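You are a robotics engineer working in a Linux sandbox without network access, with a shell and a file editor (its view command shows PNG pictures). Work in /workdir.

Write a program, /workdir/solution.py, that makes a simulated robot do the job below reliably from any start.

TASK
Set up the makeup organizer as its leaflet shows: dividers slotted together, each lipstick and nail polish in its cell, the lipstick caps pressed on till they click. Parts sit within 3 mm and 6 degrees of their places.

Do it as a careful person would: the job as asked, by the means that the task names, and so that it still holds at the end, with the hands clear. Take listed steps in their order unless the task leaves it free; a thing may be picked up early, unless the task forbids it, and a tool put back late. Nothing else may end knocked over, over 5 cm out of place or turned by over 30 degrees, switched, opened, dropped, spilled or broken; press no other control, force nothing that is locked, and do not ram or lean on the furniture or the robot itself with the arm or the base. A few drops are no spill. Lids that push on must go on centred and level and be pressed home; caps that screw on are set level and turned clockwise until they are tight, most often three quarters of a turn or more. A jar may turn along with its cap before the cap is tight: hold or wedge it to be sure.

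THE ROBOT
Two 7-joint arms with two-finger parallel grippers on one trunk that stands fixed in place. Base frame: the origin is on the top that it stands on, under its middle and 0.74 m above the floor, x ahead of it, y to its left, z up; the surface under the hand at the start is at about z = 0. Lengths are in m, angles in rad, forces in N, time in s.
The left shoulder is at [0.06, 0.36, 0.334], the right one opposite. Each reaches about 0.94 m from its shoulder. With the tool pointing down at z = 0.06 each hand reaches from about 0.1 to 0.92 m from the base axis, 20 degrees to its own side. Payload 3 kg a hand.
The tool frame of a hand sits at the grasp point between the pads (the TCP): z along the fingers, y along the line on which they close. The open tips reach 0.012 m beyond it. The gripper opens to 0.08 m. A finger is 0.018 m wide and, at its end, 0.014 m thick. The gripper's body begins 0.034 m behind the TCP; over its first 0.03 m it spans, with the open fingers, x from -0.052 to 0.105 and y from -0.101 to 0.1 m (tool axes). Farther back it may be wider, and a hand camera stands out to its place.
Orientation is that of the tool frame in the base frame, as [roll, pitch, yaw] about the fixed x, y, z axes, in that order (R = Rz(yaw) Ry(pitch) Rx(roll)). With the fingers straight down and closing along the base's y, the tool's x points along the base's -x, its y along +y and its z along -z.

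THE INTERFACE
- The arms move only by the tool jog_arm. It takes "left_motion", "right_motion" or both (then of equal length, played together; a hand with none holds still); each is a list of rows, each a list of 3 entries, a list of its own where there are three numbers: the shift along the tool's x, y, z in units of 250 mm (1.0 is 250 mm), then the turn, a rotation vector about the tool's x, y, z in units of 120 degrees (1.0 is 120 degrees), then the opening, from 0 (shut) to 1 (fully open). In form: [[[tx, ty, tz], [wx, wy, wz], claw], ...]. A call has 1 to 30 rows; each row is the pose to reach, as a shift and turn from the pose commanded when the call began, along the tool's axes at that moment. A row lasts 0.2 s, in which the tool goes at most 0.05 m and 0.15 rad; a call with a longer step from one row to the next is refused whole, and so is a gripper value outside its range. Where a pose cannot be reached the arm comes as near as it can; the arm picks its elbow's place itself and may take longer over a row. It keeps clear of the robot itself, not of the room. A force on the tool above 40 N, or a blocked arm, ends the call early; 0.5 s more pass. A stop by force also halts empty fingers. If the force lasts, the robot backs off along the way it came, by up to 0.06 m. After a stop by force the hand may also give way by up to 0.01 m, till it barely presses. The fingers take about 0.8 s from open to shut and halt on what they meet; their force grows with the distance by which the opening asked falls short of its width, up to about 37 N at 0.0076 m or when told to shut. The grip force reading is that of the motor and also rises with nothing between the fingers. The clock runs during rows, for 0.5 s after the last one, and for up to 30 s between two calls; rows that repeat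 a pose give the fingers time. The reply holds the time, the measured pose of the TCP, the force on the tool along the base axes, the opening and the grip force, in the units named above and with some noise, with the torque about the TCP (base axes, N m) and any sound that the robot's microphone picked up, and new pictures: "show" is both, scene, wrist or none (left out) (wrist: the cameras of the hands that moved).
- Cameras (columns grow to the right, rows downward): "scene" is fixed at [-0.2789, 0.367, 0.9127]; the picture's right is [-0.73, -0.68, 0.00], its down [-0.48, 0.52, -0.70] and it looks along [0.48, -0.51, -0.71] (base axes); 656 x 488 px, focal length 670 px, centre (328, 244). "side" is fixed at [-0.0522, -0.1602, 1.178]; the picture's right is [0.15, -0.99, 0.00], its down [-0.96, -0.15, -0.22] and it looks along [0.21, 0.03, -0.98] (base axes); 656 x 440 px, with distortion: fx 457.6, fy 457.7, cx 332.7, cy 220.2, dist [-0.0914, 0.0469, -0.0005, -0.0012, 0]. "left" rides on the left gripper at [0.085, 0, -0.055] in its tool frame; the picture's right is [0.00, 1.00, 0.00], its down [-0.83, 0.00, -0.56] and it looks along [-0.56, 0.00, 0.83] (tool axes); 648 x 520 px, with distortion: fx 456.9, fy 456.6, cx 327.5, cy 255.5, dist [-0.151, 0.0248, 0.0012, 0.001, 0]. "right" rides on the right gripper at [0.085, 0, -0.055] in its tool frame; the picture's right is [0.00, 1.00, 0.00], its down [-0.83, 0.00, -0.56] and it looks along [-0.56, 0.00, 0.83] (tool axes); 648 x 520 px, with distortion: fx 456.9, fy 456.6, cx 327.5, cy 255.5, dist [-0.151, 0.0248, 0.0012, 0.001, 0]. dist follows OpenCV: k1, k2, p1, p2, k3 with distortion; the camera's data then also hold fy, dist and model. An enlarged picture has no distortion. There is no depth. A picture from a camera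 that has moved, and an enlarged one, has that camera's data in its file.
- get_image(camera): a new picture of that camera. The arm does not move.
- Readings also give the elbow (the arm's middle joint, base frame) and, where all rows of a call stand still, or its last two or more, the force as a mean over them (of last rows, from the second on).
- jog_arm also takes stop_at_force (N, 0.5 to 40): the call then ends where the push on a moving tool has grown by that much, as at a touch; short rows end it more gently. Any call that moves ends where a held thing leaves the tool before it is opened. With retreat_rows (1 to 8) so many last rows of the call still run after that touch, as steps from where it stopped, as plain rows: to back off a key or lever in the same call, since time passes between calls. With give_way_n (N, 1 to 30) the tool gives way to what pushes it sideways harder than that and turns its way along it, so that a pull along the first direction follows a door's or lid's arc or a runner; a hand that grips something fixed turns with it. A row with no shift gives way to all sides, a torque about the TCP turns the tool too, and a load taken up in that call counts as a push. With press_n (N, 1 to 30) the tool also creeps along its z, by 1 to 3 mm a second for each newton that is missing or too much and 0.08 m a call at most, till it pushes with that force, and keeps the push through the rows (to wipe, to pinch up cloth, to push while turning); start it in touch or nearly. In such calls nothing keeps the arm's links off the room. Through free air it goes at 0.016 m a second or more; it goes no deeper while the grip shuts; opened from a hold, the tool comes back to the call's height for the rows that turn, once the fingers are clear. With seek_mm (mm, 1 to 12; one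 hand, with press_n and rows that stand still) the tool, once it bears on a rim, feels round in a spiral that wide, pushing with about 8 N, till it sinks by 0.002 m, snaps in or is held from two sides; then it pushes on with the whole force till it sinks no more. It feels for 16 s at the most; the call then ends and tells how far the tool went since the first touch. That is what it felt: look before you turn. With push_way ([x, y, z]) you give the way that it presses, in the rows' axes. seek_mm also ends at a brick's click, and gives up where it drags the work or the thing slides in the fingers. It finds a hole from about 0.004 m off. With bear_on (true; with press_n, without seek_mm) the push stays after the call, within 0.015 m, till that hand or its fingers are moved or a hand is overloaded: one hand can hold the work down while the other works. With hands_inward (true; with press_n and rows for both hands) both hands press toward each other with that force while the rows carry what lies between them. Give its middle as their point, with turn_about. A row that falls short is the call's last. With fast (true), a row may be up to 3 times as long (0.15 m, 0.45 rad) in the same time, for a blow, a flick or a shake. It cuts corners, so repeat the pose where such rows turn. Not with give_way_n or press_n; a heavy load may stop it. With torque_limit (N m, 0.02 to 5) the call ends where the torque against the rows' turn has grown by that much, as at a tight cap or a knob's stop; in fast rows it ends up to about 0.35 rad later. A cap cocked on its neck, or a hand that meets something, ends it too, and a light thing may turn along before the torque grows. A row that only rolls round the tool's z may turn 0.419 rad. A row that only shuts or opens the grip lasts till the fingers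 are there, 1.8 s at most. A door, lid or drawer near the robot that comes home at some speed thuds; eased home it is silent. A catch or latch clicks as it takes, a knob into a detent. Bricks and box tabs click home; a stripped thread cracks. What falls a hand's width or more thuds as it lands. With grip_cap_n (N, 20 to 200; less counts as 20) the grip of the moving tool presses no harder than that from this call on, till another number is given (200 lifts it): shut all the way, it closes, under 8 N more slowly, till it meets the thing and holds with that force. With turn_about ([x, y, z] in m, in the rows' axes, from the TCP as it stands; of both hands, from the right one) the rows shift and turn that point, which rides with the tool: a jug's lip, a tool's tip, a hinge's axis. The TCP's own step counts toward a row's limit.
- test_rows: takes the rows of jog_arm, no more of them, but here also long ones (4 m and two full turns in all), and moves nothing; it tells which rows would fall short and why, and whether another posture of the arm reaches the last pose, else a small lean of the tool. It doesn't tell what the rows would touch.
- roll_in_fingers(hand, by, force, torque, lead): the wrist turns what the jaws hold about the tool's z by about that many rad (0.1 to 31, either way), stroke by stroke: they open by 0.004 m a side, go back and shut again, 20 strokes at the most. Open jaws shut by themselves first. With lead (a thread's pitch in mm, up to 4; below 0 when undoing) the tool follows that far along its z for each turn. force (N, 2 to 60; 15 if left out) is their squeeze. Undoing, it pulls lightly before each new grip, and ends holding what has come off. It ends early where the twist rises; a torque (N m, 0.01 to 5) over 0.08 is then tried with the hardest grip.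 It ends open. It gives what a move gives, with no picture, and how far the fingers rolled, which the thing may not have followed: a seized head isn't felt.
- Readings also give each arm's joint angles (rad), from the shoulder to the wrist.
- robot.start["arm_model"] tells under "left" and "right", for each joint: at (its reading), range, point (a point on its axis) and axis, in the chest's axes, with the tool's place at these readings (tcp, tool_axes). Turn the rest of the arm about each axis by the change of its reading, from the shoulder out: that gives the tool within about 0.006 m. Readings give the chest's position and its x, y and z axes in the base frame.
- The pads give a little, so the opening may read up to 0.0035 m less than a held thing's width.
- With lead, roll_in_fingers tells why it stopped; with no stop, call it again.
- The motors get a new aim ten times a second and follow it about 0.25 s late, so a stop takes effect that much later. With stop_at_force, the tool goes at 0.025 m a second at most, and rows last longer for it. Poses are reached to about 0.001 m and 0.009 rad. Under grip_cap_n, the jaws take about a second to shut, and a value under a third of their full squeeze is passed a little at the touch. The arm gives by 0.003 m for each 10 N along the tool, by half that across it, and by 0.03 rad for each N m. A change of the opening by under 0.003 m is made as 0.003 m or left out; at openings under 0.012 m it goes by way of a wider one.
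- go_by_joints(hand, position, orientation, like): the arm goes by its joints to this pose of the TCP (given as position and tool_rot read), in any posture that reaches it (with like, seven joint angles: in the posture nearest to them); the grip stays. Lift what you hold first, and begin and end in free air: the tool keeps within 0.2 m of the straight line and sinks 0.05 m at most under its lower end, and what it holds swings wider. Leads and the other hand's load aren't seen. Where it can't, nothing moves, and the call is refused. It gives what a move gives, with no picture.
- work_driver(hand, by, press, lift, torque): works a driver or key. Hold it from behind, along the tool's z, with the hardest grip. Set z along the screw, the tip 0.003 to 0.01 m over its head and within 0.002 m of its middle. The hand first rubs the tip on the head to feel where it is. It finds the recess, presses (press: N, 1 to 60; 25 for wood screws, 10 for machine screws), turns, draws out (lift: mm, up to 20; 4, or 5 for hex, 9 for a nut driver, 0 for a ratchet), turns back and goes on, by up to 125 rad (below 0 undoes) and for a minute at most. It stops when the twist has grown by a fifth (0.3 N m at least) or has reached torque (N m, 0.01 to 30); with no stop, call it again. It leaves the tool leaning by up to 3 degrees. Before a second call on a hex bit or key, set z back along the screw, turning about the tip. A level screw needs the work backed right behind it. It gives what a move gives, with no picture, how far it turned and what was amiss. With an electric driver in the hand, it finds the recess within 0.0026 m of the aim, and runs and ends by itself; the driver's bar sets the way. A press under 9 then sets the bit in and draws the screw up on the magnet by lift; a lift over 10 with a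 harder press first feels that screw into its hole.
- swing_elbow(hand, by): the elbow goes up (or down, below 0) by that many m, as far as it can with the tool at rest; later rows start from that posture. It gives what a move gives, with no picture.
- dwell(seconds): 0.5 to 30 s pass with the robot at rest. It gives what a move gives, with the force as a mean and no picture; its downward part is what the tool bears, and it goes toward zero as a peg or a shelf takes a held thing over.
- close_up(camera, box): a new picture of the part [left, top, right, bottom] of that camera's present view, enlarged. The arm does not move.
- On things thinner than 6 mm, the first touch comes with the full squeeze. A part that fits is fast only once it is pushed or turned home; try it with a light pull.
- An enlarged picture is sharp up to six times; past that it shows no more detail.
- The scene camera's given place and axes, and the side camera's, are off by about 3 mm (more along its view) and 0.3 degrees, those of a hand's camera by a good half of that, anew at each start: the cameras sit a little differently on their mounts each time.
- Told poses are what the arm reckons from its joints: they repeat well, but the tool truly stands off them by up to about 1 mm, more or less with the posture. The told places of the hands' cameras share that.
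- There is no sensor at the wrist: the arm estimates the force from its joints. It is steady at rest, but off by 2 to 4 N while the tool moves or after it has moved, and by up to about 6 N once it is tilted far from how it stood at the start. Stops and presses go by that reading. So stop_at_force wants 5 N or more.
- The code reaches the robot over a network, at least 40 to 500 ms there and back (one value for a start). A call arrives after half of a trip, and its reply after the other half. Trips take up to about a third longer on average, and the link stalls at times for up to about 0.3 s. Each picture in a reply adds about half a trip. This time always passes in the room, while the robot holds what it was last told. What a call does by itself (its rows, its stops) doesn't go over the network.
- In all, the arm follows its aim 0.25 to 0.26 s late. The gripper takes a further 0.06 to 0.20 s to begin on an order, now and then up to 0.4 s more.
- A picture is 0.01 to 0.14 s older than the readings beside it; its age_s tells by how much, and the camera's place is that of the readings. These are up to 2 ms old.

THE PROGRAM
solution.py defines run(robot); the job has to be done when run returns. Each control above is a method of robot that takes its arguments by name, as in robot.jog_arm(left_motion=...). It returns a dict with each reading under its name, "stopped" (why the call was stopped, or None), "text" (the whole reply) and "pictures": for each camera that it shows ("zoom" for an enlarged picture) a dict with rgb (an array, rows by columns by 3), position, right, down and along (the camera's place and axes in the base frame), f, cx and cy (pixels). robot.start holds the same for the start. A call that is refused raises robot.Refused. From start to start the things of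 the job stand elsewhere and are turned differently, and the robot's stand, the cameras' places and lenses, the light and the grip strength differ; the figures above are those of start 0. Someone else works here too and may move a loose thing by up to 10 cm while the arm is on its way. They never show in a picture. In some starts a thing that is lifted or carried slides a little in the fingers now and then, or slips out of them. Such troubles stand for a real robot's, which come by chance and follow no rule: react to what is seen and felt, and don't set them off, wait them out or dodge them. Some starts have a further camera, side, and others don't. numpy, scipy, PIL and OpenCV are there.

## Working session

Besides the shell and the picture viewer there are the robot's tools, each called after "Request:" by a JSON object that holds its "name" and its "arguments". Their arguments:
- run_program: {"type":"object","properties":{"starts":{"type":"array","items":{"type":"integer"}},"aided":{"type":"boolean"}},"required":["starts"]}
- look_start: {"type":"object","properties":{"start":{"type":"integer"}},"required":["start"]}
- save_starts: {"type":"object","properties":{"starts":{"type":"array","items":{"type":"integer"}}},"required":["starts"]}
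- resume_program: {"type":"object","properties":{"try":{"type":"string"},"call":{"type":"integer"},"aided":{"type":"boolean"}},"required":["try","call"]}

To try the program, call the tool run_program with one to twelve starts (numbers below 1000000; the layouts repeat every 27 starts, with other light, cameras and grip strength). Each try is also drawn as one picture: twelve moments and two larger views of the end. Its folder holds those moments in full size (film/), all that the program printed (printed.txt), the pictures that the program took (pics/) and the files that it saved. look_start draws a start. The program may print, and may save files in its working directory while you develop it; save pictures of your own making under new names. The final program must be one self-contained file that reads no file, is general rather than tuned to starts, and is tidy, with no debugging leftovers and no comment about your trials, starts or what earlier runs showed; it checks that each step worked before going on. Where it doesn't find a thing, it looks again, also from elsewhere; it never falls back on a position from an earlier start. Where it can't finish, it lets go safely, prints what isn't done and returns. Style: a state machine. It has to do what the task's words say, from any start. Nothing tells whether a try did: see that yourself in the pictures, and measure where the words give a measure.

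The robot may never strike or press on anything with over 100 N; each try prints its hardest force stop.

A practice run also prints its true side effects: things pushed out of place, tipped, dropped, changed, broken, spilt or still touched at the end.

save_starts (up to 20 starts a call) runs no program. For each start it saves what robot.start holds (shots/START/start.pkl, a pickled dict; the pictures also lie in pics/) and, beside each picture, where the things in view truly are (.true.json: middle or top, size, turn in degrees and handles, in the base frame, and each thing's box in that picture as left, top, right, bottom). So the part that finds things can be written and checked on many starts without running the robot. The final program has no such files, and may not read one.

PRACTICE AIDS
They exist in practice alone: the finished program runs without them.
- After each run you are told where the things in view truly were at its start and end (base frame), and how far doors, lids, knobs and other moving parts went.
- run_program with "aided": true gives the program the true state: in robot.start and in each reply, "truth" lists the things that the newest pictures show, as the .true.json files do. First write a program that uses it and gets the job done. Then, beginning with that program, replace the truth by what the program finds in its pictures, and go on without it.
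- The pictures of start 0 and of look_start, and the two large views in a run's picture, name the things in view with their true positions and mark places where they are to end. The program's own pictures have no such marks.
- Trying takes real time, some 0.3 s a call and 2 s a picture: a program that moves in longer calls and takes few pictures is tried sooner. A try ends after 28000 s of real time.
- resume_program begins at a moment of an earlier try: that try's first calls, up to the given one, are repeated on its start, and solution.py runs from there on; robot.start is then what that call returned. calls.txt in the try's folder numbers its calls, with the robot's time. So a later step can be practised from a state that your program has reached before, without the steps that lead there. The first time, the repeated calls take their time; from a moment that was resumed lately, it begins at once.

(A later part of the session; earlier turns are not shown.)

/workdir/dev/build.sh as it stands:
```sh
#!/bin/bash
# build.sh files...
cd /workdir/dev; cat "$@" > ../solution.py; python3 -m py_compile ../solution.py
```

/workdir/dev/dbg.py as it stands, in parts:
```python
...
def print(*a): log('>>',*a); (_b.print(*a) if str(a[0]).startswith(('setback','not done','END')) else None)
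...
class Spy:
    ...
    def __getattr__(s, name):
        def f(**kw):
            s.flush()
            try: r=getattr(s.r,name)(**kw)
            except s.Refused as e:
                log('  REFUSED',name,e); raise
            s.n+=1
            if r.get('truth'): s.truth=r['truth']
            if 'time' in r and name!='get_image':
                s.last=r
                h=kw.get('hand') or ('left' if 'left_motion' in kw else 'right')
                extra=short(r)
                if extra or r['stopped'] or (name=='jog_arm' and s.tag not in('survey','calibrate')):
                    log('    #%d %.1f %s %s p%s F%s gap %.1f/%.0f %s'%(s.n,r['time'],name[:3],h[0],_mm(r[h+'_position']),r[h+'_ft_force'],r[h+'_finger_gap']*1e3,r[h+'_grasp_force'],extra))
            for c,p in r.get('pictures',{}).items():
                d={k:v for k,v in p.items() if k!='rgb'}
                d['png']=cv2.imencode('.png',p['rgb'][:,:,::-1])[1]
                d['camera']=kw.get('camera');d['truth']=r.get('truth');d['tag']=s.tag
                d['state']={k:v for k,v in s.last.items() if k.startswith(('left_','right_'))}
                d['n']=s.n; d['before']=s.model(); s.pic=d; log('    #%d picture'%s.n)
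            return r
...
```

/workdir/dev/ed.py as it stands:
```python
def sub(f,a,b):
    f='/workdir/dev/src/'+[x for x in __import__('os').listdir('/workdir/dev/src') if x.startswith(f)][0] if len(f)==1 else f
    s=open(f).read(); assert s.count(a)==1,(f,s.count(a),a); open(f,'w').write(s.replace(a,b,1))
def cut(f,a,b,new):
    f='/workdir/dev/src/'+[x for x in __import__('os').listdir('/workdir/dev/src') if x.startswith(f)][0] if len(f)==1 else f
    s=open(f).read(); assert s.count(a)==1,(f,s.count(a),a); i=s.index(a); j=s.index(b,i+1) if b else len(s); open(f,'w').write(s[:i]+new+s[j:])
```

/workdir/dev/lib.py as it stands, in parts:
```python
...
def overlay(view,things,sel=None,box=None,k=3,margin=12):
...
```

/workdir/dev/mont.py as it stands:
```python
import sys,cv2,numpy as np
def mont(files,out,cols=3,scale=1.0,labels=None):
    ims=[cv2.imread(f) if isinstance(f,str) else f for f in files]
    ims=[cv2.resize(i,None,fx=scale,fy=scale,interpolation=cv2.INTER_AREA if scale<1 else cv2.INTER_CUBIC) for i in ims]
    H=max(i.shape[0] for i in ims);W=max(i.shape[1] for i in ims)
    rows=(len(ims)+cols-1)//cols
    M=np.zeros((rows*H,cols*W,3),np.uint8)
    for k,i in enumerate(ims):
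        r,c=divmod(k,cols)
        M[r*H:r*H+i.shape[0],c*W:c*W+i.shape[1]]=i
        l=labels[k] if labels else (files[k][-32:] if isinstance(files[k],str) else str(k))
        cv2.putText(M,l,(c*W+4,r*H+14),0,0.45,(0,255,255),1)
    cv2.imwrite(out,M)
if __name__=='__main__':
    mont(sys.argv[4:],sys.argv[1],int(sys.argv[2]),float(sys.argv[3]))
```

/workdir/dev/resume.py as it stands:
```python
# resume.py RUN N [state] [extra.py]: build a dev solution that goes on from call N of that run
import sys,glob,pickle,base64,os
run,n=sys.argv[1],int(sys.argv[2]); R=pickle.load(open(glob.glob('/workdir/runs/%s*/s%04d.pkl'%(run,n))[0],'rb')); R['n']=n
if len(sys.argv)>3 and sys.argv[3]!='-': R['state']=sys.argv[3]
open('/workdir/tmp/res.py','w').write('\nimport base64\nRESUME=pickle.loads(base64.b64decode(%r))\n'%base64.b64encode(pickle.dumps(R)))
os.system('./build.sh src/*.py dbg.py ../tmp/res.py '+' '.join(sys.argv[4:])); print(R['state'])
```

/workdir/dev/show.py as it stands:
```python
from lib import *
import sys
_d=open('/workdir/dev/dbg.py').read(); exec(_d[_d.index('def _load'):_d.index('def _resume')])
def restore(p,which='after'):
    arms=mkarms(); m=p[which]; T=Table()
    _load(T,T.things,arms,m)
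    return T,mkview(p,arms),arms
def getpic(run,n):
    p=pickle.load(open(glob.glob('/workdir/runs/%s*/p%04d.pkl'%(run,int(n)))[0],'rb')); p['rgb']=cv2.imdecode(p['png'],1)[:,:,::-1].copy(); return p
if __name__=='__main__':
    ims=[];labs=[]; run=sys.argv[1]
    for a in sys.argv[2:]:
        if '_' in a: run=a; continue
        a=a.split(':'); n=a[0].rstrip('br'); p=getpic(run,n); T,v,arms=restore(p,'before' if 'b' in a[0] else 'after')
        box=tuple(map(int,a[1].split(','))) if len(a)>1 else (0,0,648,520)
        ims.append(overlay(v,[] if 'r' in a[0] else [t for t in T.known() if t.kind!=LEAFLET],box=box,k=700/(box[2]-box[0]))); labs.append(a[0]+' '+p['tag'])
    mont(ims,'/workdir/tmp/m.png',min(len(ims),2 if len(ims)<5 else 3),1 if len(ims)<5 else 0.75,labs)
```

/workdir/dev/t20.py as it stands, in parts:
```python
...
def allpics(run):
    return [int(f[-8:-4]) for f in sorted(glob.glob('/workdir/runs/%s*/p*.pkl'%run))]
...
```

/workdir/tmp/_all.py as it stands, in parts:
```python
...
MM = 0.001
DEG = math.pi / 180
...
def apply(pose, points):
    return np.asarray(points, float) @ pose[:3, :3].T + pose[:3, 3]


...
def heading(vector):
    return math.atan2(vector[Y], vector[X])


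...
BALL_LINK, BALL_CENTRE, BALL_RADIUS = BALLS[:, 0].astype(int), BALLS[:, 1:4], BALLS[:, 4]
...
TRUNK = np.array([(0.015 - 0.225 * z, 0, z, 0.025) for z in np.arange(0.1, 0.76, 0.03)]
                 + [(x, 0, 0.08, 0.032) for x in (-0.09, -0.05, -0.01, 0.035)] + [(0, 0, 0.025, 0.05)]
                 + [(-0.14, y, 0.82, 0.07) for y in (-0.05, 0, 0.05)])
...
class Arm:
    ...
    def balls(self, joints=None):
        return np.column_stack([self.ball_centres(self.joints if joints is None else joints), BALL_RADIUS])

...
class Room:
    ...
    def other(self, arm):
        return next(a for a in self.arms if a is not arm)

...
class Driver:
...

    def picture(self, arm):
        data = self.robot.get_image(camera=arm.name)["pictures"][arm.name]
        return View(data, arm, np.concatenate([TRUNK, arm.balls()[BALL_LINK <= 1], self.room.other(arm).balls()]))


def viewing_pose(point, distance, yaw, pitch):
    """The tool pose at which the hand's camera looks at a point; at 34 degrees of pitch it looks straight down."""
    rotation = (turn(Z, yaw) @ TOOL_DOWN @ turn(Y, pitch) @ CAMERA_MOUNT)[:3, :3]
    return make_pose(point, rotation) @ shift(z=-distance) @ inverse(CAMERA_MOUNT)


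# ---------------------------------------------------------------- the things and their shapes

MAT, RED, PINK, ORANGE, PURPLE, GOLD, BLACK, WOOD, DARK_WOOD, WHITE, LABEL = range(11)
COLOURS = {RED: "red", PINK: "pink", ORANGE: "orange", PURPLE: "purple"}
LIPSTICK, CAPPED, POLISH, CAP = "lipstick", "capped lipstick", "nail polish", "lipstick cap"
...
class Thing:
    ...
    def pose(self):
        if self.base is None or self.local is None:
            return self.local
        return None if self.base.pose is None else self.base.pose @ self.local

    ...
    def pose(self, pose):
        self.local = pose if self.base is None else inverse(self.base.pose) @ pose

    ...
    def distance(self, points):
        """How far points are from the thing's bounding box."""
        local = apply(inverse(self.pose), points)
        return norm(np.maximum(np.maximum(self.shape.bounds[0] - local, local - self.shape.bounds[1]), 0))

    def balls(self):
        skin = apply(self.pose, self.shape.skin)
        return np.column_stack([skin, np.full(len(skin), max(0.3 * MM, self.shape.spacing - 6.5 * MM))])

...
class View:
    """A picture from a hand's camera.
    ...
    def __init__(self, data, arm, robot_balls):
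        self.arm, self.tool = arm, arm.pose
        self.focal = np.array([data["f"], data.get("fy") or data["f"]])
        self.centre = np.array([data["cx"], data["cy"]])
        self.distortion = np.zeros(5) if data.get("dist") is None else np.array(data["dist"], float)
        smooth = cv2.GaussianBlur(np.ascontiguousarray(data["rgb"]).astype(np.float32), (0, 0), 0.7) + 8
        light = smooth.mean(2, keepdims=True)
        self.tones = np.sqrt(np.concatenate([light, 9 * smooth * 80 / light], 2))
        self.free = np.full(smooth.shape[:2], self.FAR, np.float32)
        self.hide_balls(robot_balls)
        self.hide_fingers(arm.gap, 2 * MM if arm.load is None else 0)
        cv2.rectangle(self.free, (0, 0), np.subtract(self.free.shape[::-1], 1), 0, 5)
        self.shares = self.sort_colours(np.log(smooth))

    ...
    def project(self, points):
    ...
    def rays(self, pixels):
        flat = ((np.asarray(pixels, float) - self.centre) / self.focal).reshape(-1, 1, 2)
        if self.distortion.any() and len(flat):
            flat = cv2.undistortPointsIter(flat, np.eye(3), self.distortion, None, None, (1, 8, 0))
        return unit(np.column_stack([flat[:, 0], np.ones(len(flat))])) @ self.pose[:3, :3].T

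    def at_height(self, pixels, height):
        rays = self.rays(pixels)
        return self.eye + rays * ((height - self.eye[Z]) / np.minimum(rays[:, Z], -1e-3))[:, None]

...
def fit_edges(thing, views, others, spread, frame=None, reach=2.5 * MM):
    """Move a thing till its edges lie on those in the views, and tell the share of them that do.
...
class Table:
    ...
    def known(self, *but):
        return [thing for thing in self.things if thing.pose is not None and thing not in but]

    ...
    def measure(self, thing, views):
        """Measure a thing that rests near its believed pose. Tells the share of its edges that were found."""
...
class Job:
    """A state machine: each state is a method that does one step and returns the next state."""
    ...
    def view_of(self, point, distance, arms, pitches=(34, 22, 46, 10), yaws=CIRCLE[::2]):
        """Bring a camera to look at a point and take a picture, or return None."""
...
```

View /workdir/tmp/m.png

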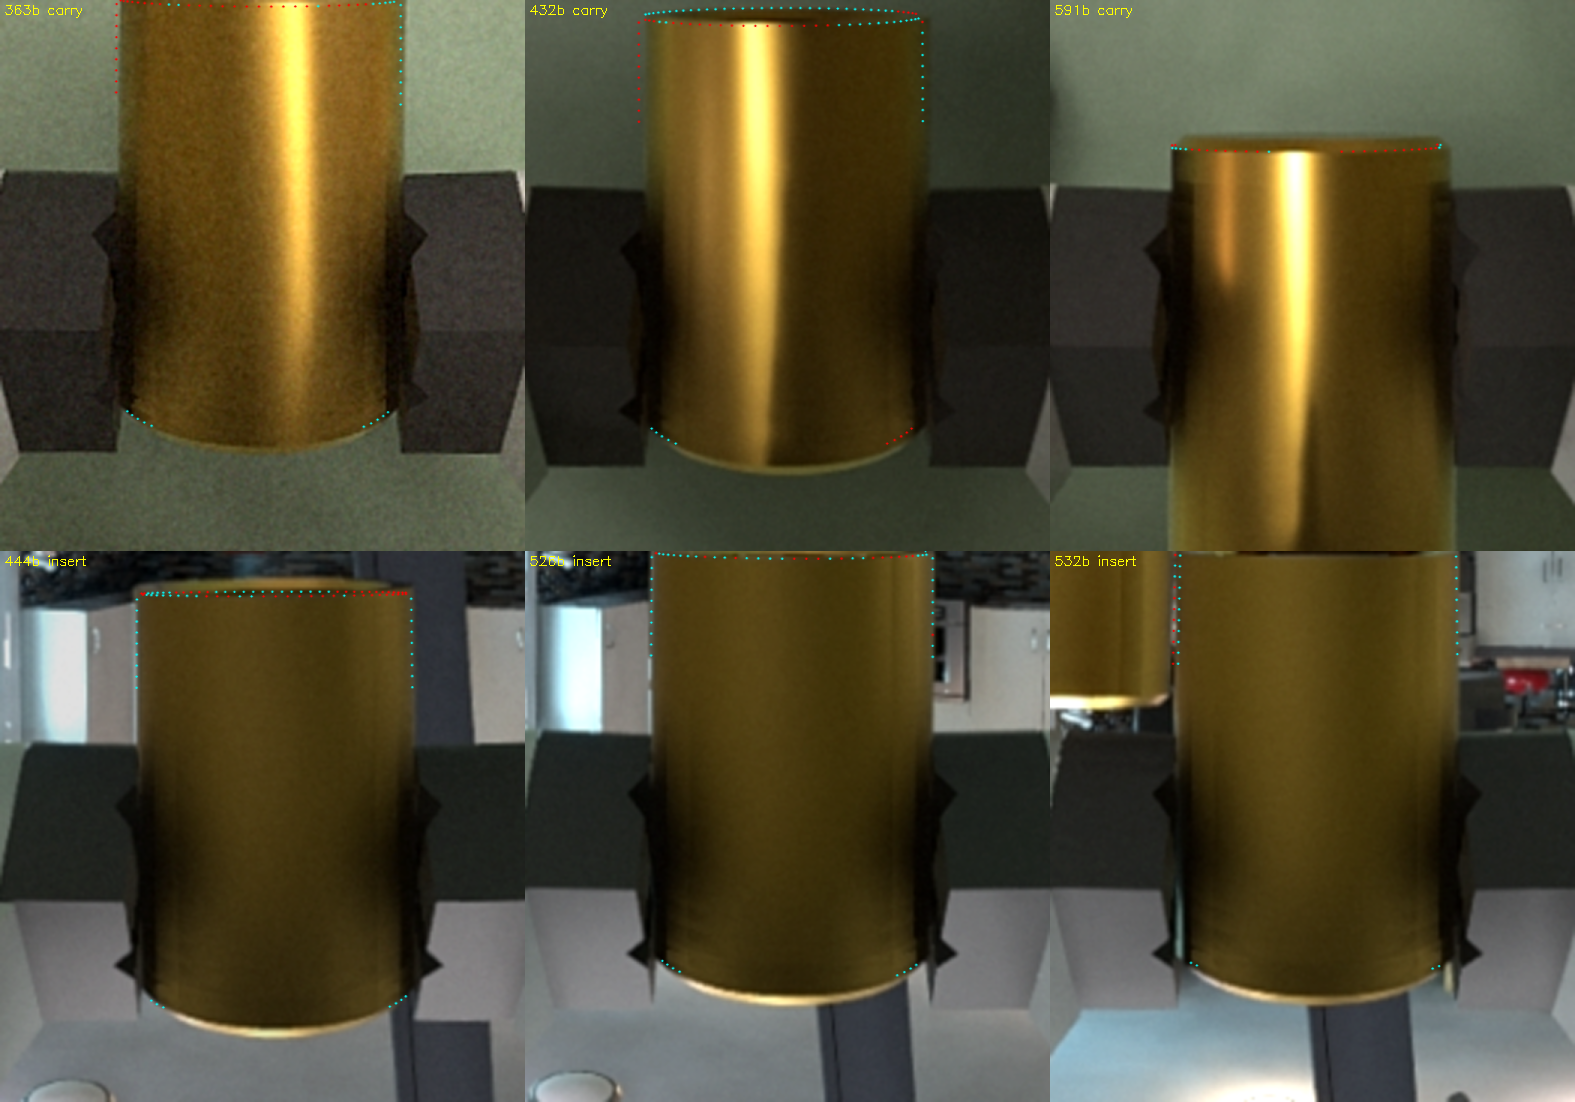

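```bash
cd /workdir/dev; awk '/^INSERT #12/,/^INSERT #14/' /workdir/runs/015_start9/log.txt | sed 's/the force on the tool changed.*got//' | cut -c1-150 | head -34; sed -n 128,140p /workdir/runs/015_start9/calls.txt | tr '\n' ';'
```

```text
128 246.7 s jog_arm;129 247.1 s get_image;130 250.8 s go_by_joints;131 253.4 s go_by_joints;132 253.7 s get_image;133 255.4 s jog_arm;134 259.6 s jog_arm;135 259.9 s get_image;136 262.0 s jog_arm;137 265.4 s jog_arm;138 265.6 s get_image;139 268.8 s jog_arm;140 270.4 s jog_arm;
```

```bash
cd /workdir/dev; awk '/^APPROACH #114/,/^SET_DOWN/' /workdir/runs/015_start9/log.txt | sed 's/the force on the tool changed.*got//' | cut -c1-150 | grep -v "picture$" | sed -n 13,50p
```

```text
    #126 242.3 jog l p[354.0 141.3 36.0] F[0.2, -1.8, 1.7] gap 3.0/43 
    #127 245.1 jog l p[354.2 141.8 65.6] F[-0.5, -2.0, -0.3] gap 3.0/41 
    #128 246.7 jog l p[354.1 141.4 121.4] F[-0.4, -0.6, 1.2] gap 3.0/42 
CARRY #128 [247s] 
      held short divider s=0.73 [-0.0 -0.2 0.4](-0.05 -0.69 -0.12) vs truth [0.0 -1.2 -0.3] tilt 1/1
INSERT #131 [253s] short divider left tilt 0
      held short divider s=0.81 [-0.1 -0.3 0.4](-0.10 -0.59 -0.09) vs truth [0.1 -0.4 -0.7] tilt 1/1
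      fit tray s=0.64 d[-0.2 -0.4 -0.1](0.2) vs truth [0.7 -0.8 -0.7] tilt 0/0
    #133 255.4 jog l p[274.0 -78.7 122.7] F[-0.5, -0.6, -0.1] gap 3.0/42 
    #134 259.6 jog l p[274.2 -78.3 72.8] F[1.1, -1.9, 1.2] gap 3.0/42 
      held short divider s=0.84 [-0.1 -0.3 0.4](-0.32 -0.65 -0.01) vs truth [-0.3 -0.2 -0.6] tilt 1/1
      fit tray s=0.61 d[0.2 0.0 0.1](0.0) vs truth [0.9 -0.7 -0.6] tilt 0/0
    #136 262.0 jog l p[274.3 -78.5 70.7] F[-0.9, -1.2, 1.2] gap 3.0/42 
    #137 265.4 jog l p[274.1 -78.5 62.8] F[-1.3, -0.9, 1.3] gap 3.0/42 stopped in row 13 (left hand): 
      held short divider s=0.81 [-0.1 -0.3 0.3](-0.28 -0.60 -0.06) vs truth [-0.3 -0.4 -0.6] tilt 0/1
>> inserted short divider left 24.3
>> setback: the short divider did not go in
RECOVER #138 [265s] 
    #139 268.8 jog l p[274.3 -77.6 92.9] F[0.6, -1.7, -0.1] gap 3.0/42 
    #140 270.4 jog l p[273.7 -77.6 147.8] F[-0.7, -1.5, 1.8] gap 3.0/42 
CHOOSE #140 [270s] 
CARRY #140 [270s] 
      held short divider s=0.78 [-0.1 -0.3 0.5](-0.24 -0.61 -0.03) vs truth [0.4 0.6 -0.7] tilt 0/1
INSERT #142 [272s] short divider left tilt 0
      held short divider s=0.80 [-0.1 -0.3 0.5](-0.22 -0.68 -0.04) vs truth [0.5 0.1 -1.1] tilt 0/1
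      fit tray s=0.64 d[0.3 -0.0 -0.2](-0.0) vs truth [1.1 -0.8 -0.9] tilt 0/0
    #144 274.5 jog l p[274.7 -77.9 122.7] F[-0.5, -2.4, 0.5] gap 3.0/42 
    #145 278.7 jog l p[274.6 -78.2 73.0] F[0.2, -0.6, 0.0] gap 3.0/42 
      held short divider s=0.84 [-0.1 -0.3 0.4](-0.32 -0.71 -0.01) vs truth [0.3 0.1 -0.4] tilt 0/1
      fit tray s=0.59 d[-0.0 0.1 0.4](0.1) vs truth [1.1 -0.6 -0.4] tilt 0/0
    #147 281.2 jog l p[274.6 -78.3 71.2] F[-0.2, -1.4, 2.5] gap 3.0/42 
    #148 284.8 jog l p[274.5 -78.5 60.1] F[-0.8, 0.6, 0.6] gap 3.0/42 stopped in row 14 (left hand): 
      held short divider s=0.80 [0.3 -0.3 0.0](0.01 -0.09 -0.10) vs truth [0.6 0.4 0.2] tilt 1/1
>> inserted short divider left 21.9
>> setback: the short divider did not go in
RECOVER #149 [285s] 
    #150 288.3 jog l p[274.0 -78.0 90.5] F[-0.3, -1.8, 0.6] gap 3.0/41 
    #151 289.9 jog l p[274.3 -77.6 145.4] F[-0.1, -2.1, 0.4] gap 3.0/42 
```

```bash
cd /workdir/dev; cat > exp5.py <<'E'

def zoom(J,cam,box,name):
    p=J.driver.robot.r.close_up(camera=cam,box=[int(b) for b in box])['pictures']['zoom']
    cv2.imwrite(name+'.png',p['rgb'][:,:,::-1]); pickle.dump({k:v for k,v in p.items() if k!='rgb'},open(name+'.pk','wb'))
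def zoom_at(J,v,point,half,name):
    c=np.clip(v.project(point),(half,half),(648-half,520-half)); zoom(J,v.arm.name,[c[0]-half,c[1]-half*0.8,c[0]+half,c[1]+half*0.8],name)
def probe(J):
    d=J.driver; arm=J.arm; th=arm.load
    for a in d.arms: a.aim=a.pose
    v=d.picture(arm); b=th.shape.bounds
    s=np.sign(th.local[0,0])
    zoom_at(J,v,apply(th.pose,(s*b[1,0],0,0.005)),55,'z0'); zoom_at(J,v,apply(th.pose,(0,0,0.005)),55,'z1')
    o=J.room.other(arm); d.park=lambda a:None
    for k,yaws in enumerate([heading(th.pose[:3,Y])+np.radians([0,180,20,-20,160,200]), heading(-s*th.pose[:3,X])+np.radians([180,150,210,135,225])]):
        v=J.view_of(th.middle-(0,0,0.01),0.26,[o],(-25,-15,-5),yaws)
        if v:
            cv2.imwrite('v%d.png'%k,cv2.imdecode(SPY.pic['png'],1))
            for j,x in enumerate((b[0,0],-0.004,b[1,0])): zoom_at(J,v,apply(th.pose,(x,0,0.003)),45,'z%d%d'%(k+2,j))
    raise Stop
Job.probe=probe
E
python3 resume.py 015_start9 142 probe exp5.py
```

```text
probe
```

Request:
{"name": "resume_program", "arguments": {"try": "015_start9", "call": 148, "aided": true}}

```text
start 9: the program ran to its end; ended at 319 s after 36 calls; force stops 0; side effects: mk short0 is still touched; picture: runs/016_start9/film.png
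truly, at the start (base frame, m): makeup organizer middle [0.288, -0.089, 0.017], turned 48.0 degrees; long divider middle [0.38, 0.177, 0.022], turned -60.0 degrees; short divider middle [0.345, 0.158, 0.022], turned -60.0 degrees; short divider middle [0.31, 0.138, 0.022], turned -60.0 degrees; short divider middle [0.276, 0.118, 0.022], turned -60.0 degrees; red lipstick middle [0.529, -0.388, 0.033], turned -83.0 degrees; red nail polish middle [0.45, -0.038, 0.036], turned -5.0 degrees; pink lipstick middle [0.46, -0.12, 0.033], turned 175.0 degrees; pink nail polish middle [0.352, -0.317, 0.036], turned -147.0 degrees; orange lipstick middle [0.328, -0.573, 0.033], turned -131.0 degrees; orange nail polish middle [0.353, -0.427, 0.036], turned 9.0 degrees; purple lipstick middle [0.248, -0.38, 0.033], turned 143.0 degrees; purple nail polish middle [0.144, -0.138, 0.036], turned 114.0 degrees; lipstick cap middle [0.233, -0.545, 0.012], turned -163.0 degrees; lipstick cap middle [0.295, -0.431, 0.012], turned 173.0 degrees; lipstick cap middle [0.226, -0.302, 0.012], turned -168.0 degrees
truly, at the end (base frame, m): makeup organizer middle [0.287, -0.089, 0.017], turned 48.0 degrees; long divider middle [0.29, -0.093, 0.024], turned -132.0 degrees; short divider middle [0.288, -0.091, 0.046], turned 138.0 degrees; short divider middle [0.31, 0.138, 0.022], turned -60.0 degrees; short divider middle [0.276, 0.118, 0.022], turned -60.0 degrees; red lipstick middle [0.529, -0.388, 0.033], turned -83.0 degrees; red nail polish middle [0.45, -0.038, 0.036], turned -5.0 degrees; pink lipstick middle [0.46, -0.12, 0.033], turned 175.0 degrees; pink nail polish middle [0.352, -0.317, 0.036], turned -147.0 degrees; orange lipstick middle [0.328, -0.573, 0.033], turned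 -131.0 degrees; orange nail polish middle [0.353, -0.427, 0.036], turned 9.0 degrees; purple lipstick middle [0.248, -0.38, 0.033], turned 143.0 degrees; purple nail polish middle [0.144, -0.138, 0.036], turned 114.0 degrees; lipstick cap middle [0.233, -0.545, 0.012], turned -163.0 degrees; lipstick cap middle [0.295, -0.431, 0.012], turned 173.0 degrees; lipstick cap middle [0.226, -0.302, 0.012], turned -168.0 degrees
END stopped by dev hook
END t=319 real=225 setbacks=0
```

```bash
cd /workdir/dev; cat > zm.py <<'E'
import sys,glob,cv2,numpy as np,os
from mont import mont
fs=[f for g in sys.argv[2:] for f in sorted(glob.glob('/workdir/runs/%s*/%s.png'%(sys.argv[1],g)))]
ims=[cv2.imread(f) for f in fs]; ims=[cv2.resize(np.clip(255*(i/max(np.percentile(i,99),60))**0.75,0,255).astype(np.uint8),(520,416)) for i in ims]
mont(ims,'/workdir/tmp/m.png',3,1,[os.path.basename(f) for f in fs])
E
python3 zm.py 016 "z?" v0 "z??"
```

```text
(no output)
```

View /workdir/tmp/m.png

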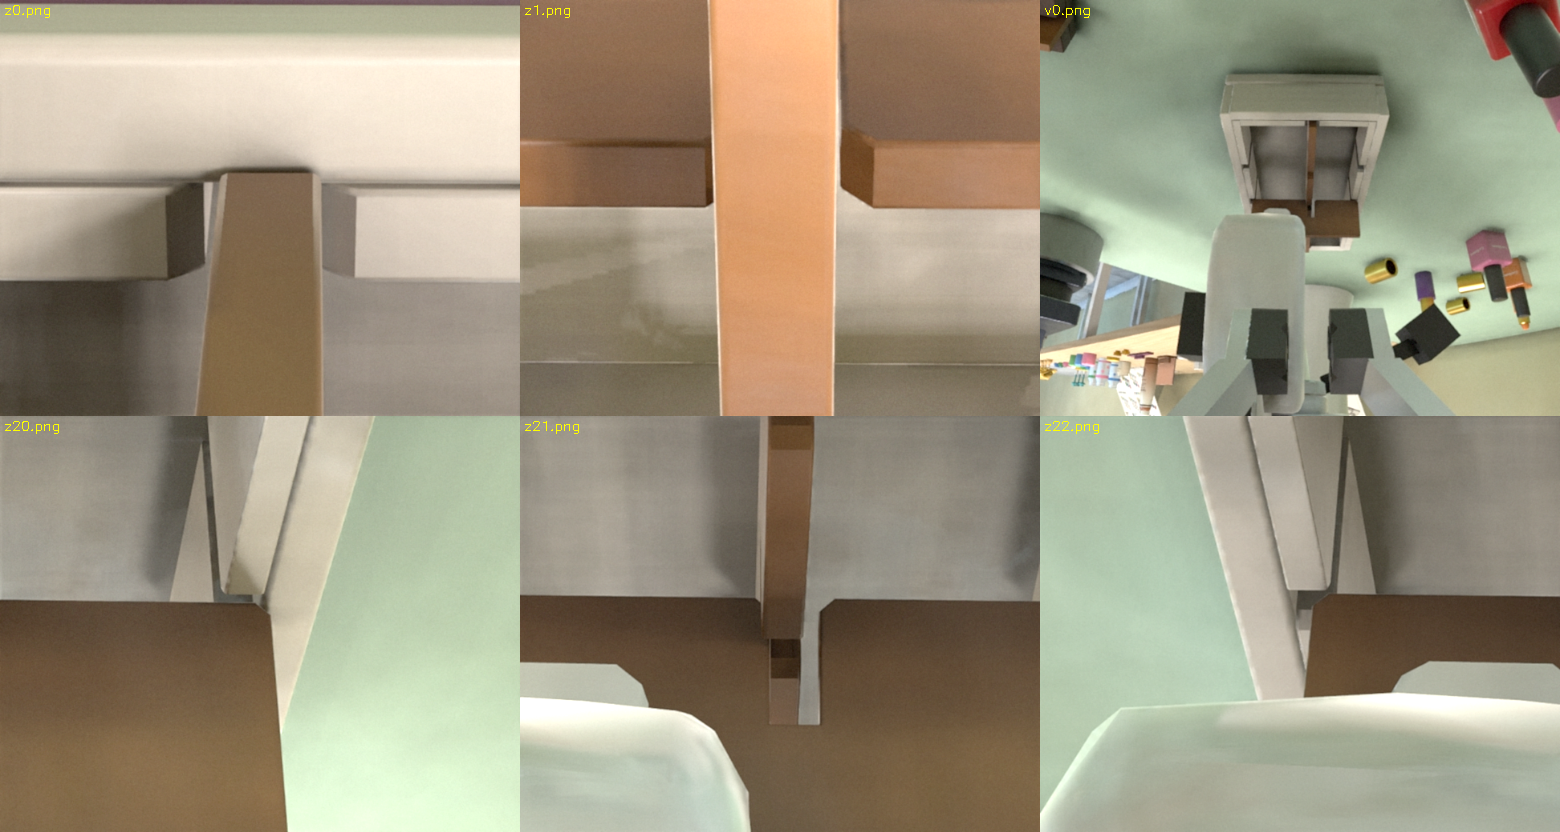

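```bash
cd /workdir/dev; python3 - <<'E'
from t20 import *
for z in ('z0','z20'):
    d=pickle.load(open('/workdir/runs/016_start9/%s.pk'%z,'rb')); print(d, cv2.imread('/workdir/runs/016_start9/%s.png'%z).shape)
p=getpic('016_start9',allpics('016_start9')[0]); print({k:v for k,v in p.items() if k in('position','right','down','along','f','fy','cx','cy','dist','age_s')})
E
tail -12 /workdir/runs/016_start9/calls.txt | tr '\n' ';'; ls /workdir/runs/016_start9/pics | head -20 | tr '\n' ' '
```

```text
{'position': array([ 0.338, -0.134,  0.116]), 'right': array([-0.666, -0.746, -0.005]), 'down': array([-0.623,  0.552,  0.555]), 'along': array([-0.411,  0.373, -0.832]), 'f': 2596.3, 'cx': 344.7, 'cy': 921.9, 'age_s': 0.022} (520, 648, 3)
{'position': array([0.434, 0.078, 0.17 ]), 'right': array([ 0.747, -0.665, -0.003]), 'down': array([-0.337, -0.383,  0.86 ]), 'along': array([-0.573, -0.641, -0.511]), 'f': 3251.1, 'cx': -153.2, 'cy': 271.1, 'age_s': 0.05} (520, 648, 3)
{'position': array([ 0.338, -0.134,  0.116]), 'right': array([-0.666, -0.746, -0.005]), 'down': array([-0.623,  0.552,  0.555]), 'along': array([-0.411,  0.373, -0.832]), 'f': 456.9, 'cx': 327.5, 'cy': 255.5, 'fy': 456.6, 'dist': array([-0.151,  0.025,  0.001,  0.001,  0.   ]), 'age_s': 0.021}
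161 302.9 s jog_arm;162 305.3 s jog_arm;163 306.8 s jog_arm;164 308.3 s jog_arm;165 309.7 s jog_arm;166 311.0 s jog_arm;167 312.4 s jog_arm;168 313.7 s jog_arm;169 315.1 s jog_arm;170 316.4 s jog_arm;171 318.0 s jog_arm;172 319.3 s jog_arm;183_left.json 183_left.png 184_zoom.json 184_zoom.png 185_zoom.json 185_zoom.png 189_right.json 189_right.png 190_zoom.json 190_zoom.png 191_zoom.json 191_zoom.png 192_zoom.json 192_zoom.png 
```

```bash
cd /workdir/dev; cat > /tmp/e.py <<'E'
from ed import *
cut('c','    def picture(self','\n\ndef viewing_pose','''    def picture(self, arm):
        return self.view(arm, self.robot.get_image(camera=arm.name)["pictures"][arm.name])

    def close_up(self, view, points):
        """An enlarged picture of the part of a view, just taken, that holds these points."""
        pixels = np.clip(view.project(points), 0, view.size)
        low, high = pixels.min(0), pixels.max(0)
        half = view.size / 2 * np.clip(((high - low + 30) / view.size).max(), 0.2, 1)
        middle = np.clip((low + high) / 2, half, view.size - half)
        box = np.concatenate([middle - half, middle + half]).round().astype(int).tolist()
        return self.view(view.arm, self.robot.close_up(camera=view.arm.name, box=box)["pictures"]["zoom"])

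    def view(self, arm, data):
        return View(data, arm, np.concatenate([TRUNK, arm.balls()[BALL_LINK <= 1], self.room.other(arm).balls()]))
''')
sub('e','''        self.free = np.full(smooth.shape[:2], self.FAR, np.float32)
''','''        self.size = np.array(smooth.shape[1::-1])
        self.free = np.full(smooth.shape[:2], self.FAR, np.float32)
''')
sub('e','np.subtract(self.free.shape[::-1], 1)','self.size - 1')
sub('dbg.py',"if 'time' in r and name!='get_image':","if 'time' in r and name not in('get_image','close_up'):")
E
PYTHONPATH=. python3 /tmp/e.py; cat > exp6.py <<'E'

def probe(J):
    d=J.driver; T=J.table; tr=T.tray; SPY.tag='probe'
    h=heading(tr.pose[:3,X])
    def box(th,c,r): return apply(th.pose,np.array(c)*MM)+r*MM*np.array([(1,0,0),(-1,0,0),(0,1,0),(0,-1,0),(0,0,1),(0,0,-1)])
    for dist,pitch,yaw in((0.17,34,90),(0.17,0,270),(0.17,0,90),(0.2,0,0)):
        v=J.view_of(tr.middle,dist,d.arms,(pitch,pitch+10),h+np.radians([yaw,yaw+15,yaw-15]))
        if v:
            for c in((-60,-25,25),(60,25,25),(-60,25,25),(60,-25,25),(0,-25,25)): d.close_up(v,box(tr,c,26))
    seen=set()
    for th in T.parts:
        if th.kind in seen: continue
        seen.add(th.kind)
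        a=heading(th.pose[:3,Z if th.kind==CAP else X])
        for pitch,yaws in ((34,(0,180,90,270)),(-20,(0,180,20,200)),(-20,(90,270,70,250))):
            v=J.view_of(th.middle,0.19 if pitch<0 else 0.16,d.arms,(pitch,pitch+10,pitch+20),a+np.radians(yaws))
            if v: d.close_up(v,apply(th.pose,th.shape.skin))
    raise Stop
Job.probe=probe
E
ls /workdir/runs/015_start9/s00*; python3 resume.py 015_start9 79 probe exp6.py
```

```text
/workdir/runs/015_start9/s0000.pkl
/workdir/runs/015_start9/s0023.pkl
/workdir/runs/015_start9/s0056.pkl
/workdir/runs/015_start9/s0079.pkl
/workdir/runs/015_start9/s0093.pkl
/workdir/runs/015_start9/s0097.pkl
probe
```

Request:
{"name": "resume_program", "arguments": {"try": "015_start9", "call": 79}}

```text
start 9: the program ran to its end; ended at 356 s after 132 calls; force stops 0; side effects: none; picture: runs/017_start9/film.png
truly, at the start (base frame, m): makeup organizer middle [0.288, -0.089, 0.017], turned 48.0 degrees; long divider middle [0.38, 0.177, 0.022], turned -60.0 degrees; short divider middle [0.345, 0.158, 0.022], turned -60.0 degrees; short divider middle [0.31, 0.138, 0.022], turned -60.0 degrees; short divider middle [0.276, 0.118, 0.022], turned -60.0 degrees; red lipstick middle [0.529, -0.388, 0.033], turned -83.0 degrees; red nail polish middle [0.45, -0.038, 0.036], turned -5.0 degrees; pink lipstick middle [0.46, -0.12, 0.033], turned 175.0 degrees; pink nail polish middle [0.352, -0.317, 0.036], turned -147.0 degrees; orange lipstick middle [0.328, -0.573, 0.033], turned -131.0 degrees; orange nail polish middle [0.353, -0.427, 0.036], turned 9.0 degrees; purple lipstick middle [0.248, -0.38, 0.033], turned 143.0 degrees; purple nail polish middle [0.144, -0.138, 0.036], turned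 114.0 degrees; lipstick cap middle [0.233, -0.545, 0.012], turned -163.0 degrees; lipstick cap middle [0.295, -0.431, 0.012], turned 173.0 degrees; lipstick cap middle [0.226, -0.302, 0.012], turned -168.0 degrees
truly, at the end (base frame, m): makeup organizer middle [0.288, -0.089, 0.017], turned 48.0 degrees; long divider middle [0.38, 0.177, 0.022], turned -60.0 degrees; short divider middle [0.345, 0.158, 0.022], turned -60.0 degrees; short divider middle [0.31, 0.138, 0.022], turned -60.0 degrees; short divider middle [0.276, 0.118, 0.022], turned -60.0 degrees; red lipstick middle [0.529, -0.388, 0.033], turned -83.0 degrees; red nail polish middle [0.45, -0.038, 0.036], turned -5.0 degrees; pink lipstick middle [0.46, -0.12, 0.033], turned 175.0 degrees; pink nail polish middle [0.352, -0.317, 0.036], turned -147.0 degrees; orange lipstick middle [0.328, -0.573, 0.033], turned -131.0 degrees; orange nail polish middle [0.353, -0.427, 0.036], turned 9.0 degrees; purple lipstick middle [0.248, -0.38, 0.033], turned 143.0 degrees; purple nail polish middle [0.144, -0.138, 0.036], turned 114.0 degrees; lipstick cap middle [0.233, -0.545, 0.012], turned -163.0 degrees; lipstick cap middle [0.295, -0.431, 0.012], turned 173.0 degrees; lipstick cap middle [0.226, -0.302, 0.012], turned -168.0 degrees
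END stopped by dev hook
END t=354 real=187 setbacks=0
```

```bash
cd /workdir/dev; cat > t26.py <<'E'
from t20 import *
run='017_start9'
for n in allpics(run):
    p=getpic(run,n); T,v,arms=restore(p)
    c=v.at_height(v.size[None]/2,0.02)[0]; th=min(T.known(T.leaflet,T.rack),key=lambda t:t.distance(c))
    print(n,p['camera'][0],'f%.0f'%p['f'],th.name[:9],'el%.0f'%(math.asin(-v.rays(v.size[None]/2)[0,2])/DEG),end='; ')
E
python3 t26.py
```

```text
87 r f457 tray el89; 88 r f1490 tray el67; 89 r f1492 tray el68; 90 r f1445 tray el67; 91 r f1446 tray el68; 92 r f1524 tray el82; 99 l f457 tray el55; 100 l f1836 tray el42; 101 l f1387 tray el61; 102 l f1624 tray el51; 103 l f1729 tray el47; 104 l f1852 tray el48; 106 l f457 tray el55; 107 l f1536 tray el51; 108 l f1662 tray el48; 109 l f1806 tray el42; 110 l f1299 tray el61; 111 l f1478 tray el63; 117 r f457 tray el65; 118 r f1416 tray el84; 119 r f2093 tray el49; 120 r f1450 tray el73; 121 r f2046 tray el51; 122 r f1767 tray el65; 127 l f457 long divi el89; 128 l f396 long divi el89; 135 r f457 long divi el35; 136 r f666 long divi el41; 139 r f457 long divi el35; 140 r f676 long divi el36; 147 l f457 short div el89; 148 l f875 short div el90; 154 r f457 short div el35; 155 r f1227 short div el37; 158 r f457 short div el35; 159 r f1386 short div el36; 168 l f457 red nail  el89; 169 l f2000 red nail  el90; 172 l f457 red nail  el45; 173 l f1207 red nail  el46; 180 r f457 red nail  el45; 181 r f1207 red nail  el45; 185 r f457 red lipst el89; 186 r f2270 red lipst el89; 189 r f457 red lipst el45; 190 r f1394 red lipst el46; 193 r f457 red lipst el35; 194 r f1296 red lipst el36; 202 l f457 lipstick  el89; 203 l f2181 lipstick  el90; 207 l f457 lipstick  el35; 208 l f1931 lipstick  el36; 210 l f457 lipstick  el35; 211 l f2265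 lipstick  el36; 
```

```bash
cd /workdir/dev; cat > t27.py <<'E'
from t20 import *
# t27 n... : refit the thing in view and overlay
run='017_start9'; ims=[]
for n in map(int,sys.argv[1:]):
    p=getpic(run,n); T,v,arms=restore(p)
    c=v.at_height(v.size[None]/2,0.02)[0]; th=min(T.known(T.leaflet,T.rack),key=lambda t:t.distance(c))
    if th.base is not None:
        w=getpic(run,max(k for k in allpics(run) if k<n and getpic(run,k)['f']==456.9)); T.measure(th.base,[restore(w)[1]])
    for r in (3*MM,1*MM): s=fit_edges(th,[v],T.known(th),(3*MM,3*MM,1*MM,0.2*DEG,0.2*DEG,2*DEG),reach=r)
    v.rgb=(255*(v.rgb/255.)**0.7); ims.append(overlay(v,T.known(T.leaflet),[th],box=(0,0,648,520),k=1))
mont(ims,'/workdir/tmp/m.png',2,1,sys.argv[1:])
E
python3 t27.py 88 92 100 108 101 119
```

```text
(no output)
```

View /workdir/tmp/m.png

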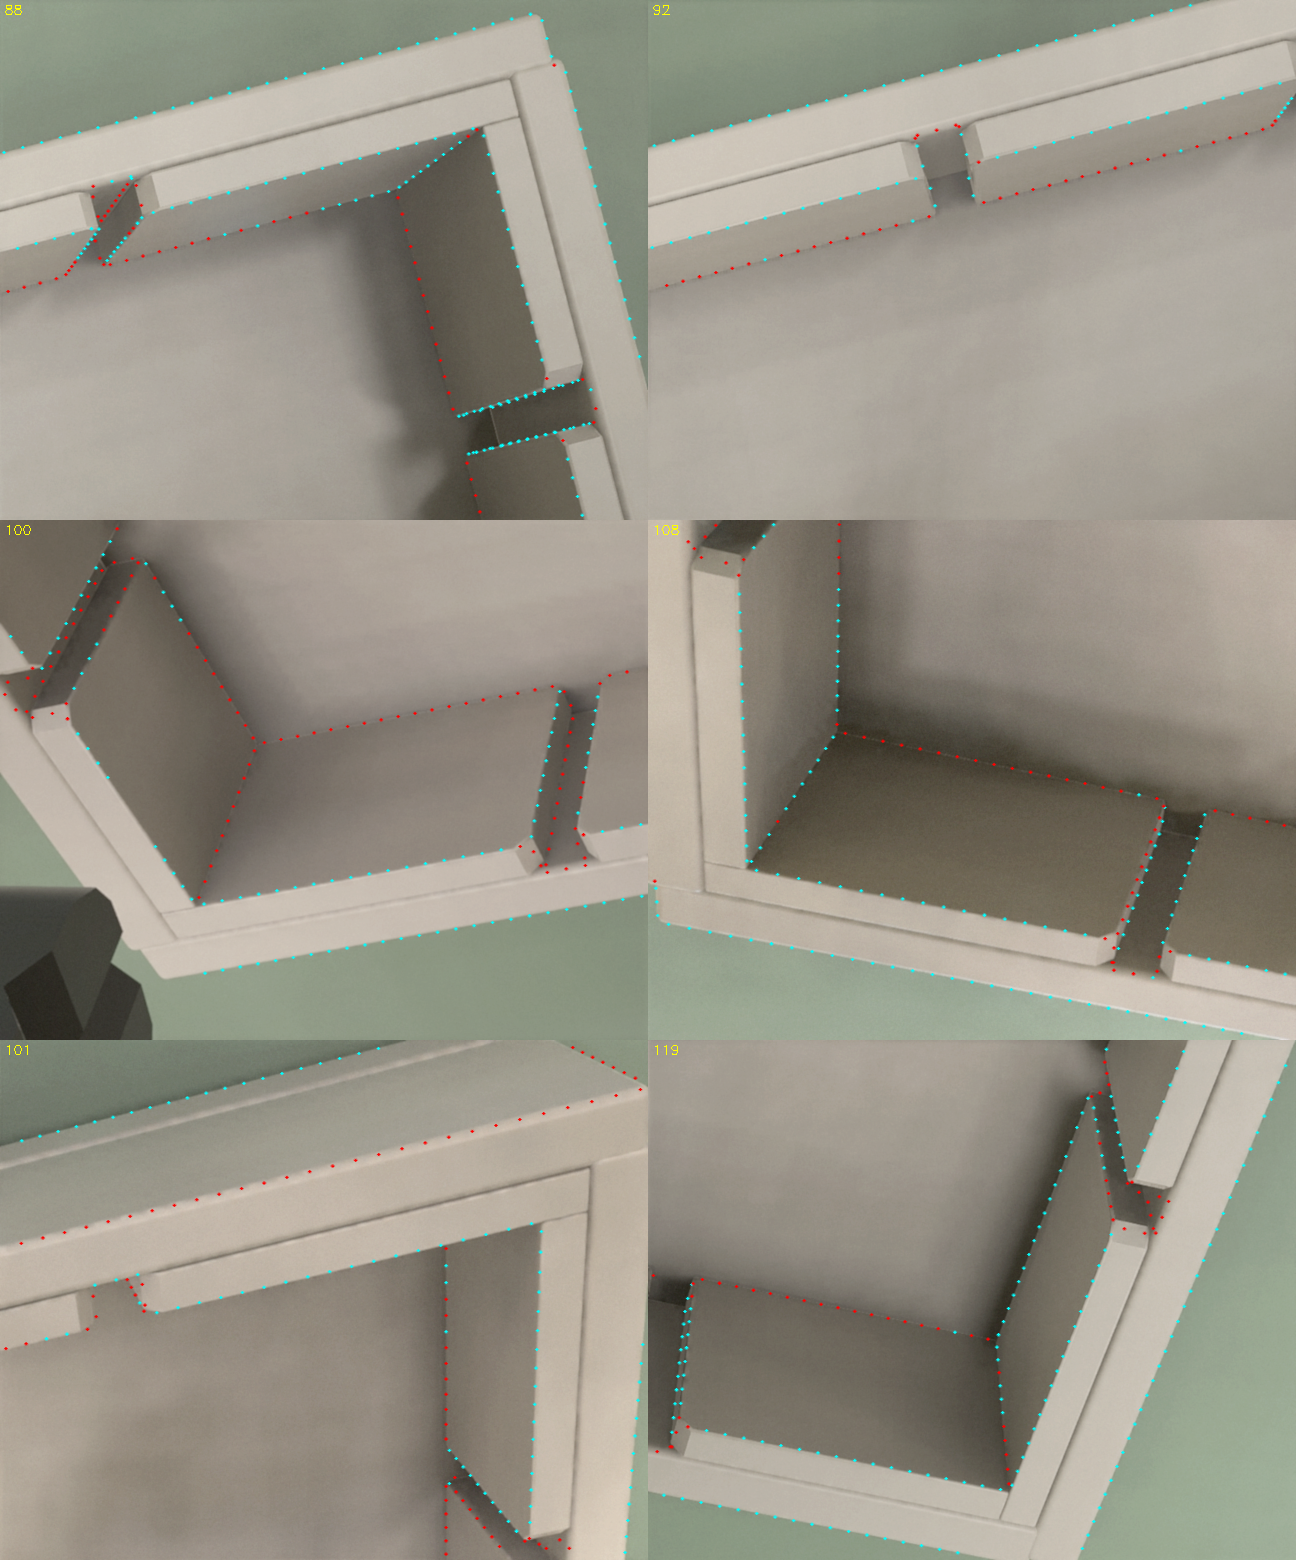

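```bash
cd /workdir/dev; python3 t27.py 159 140 194 181 208 203
```

```text
(no output)
```

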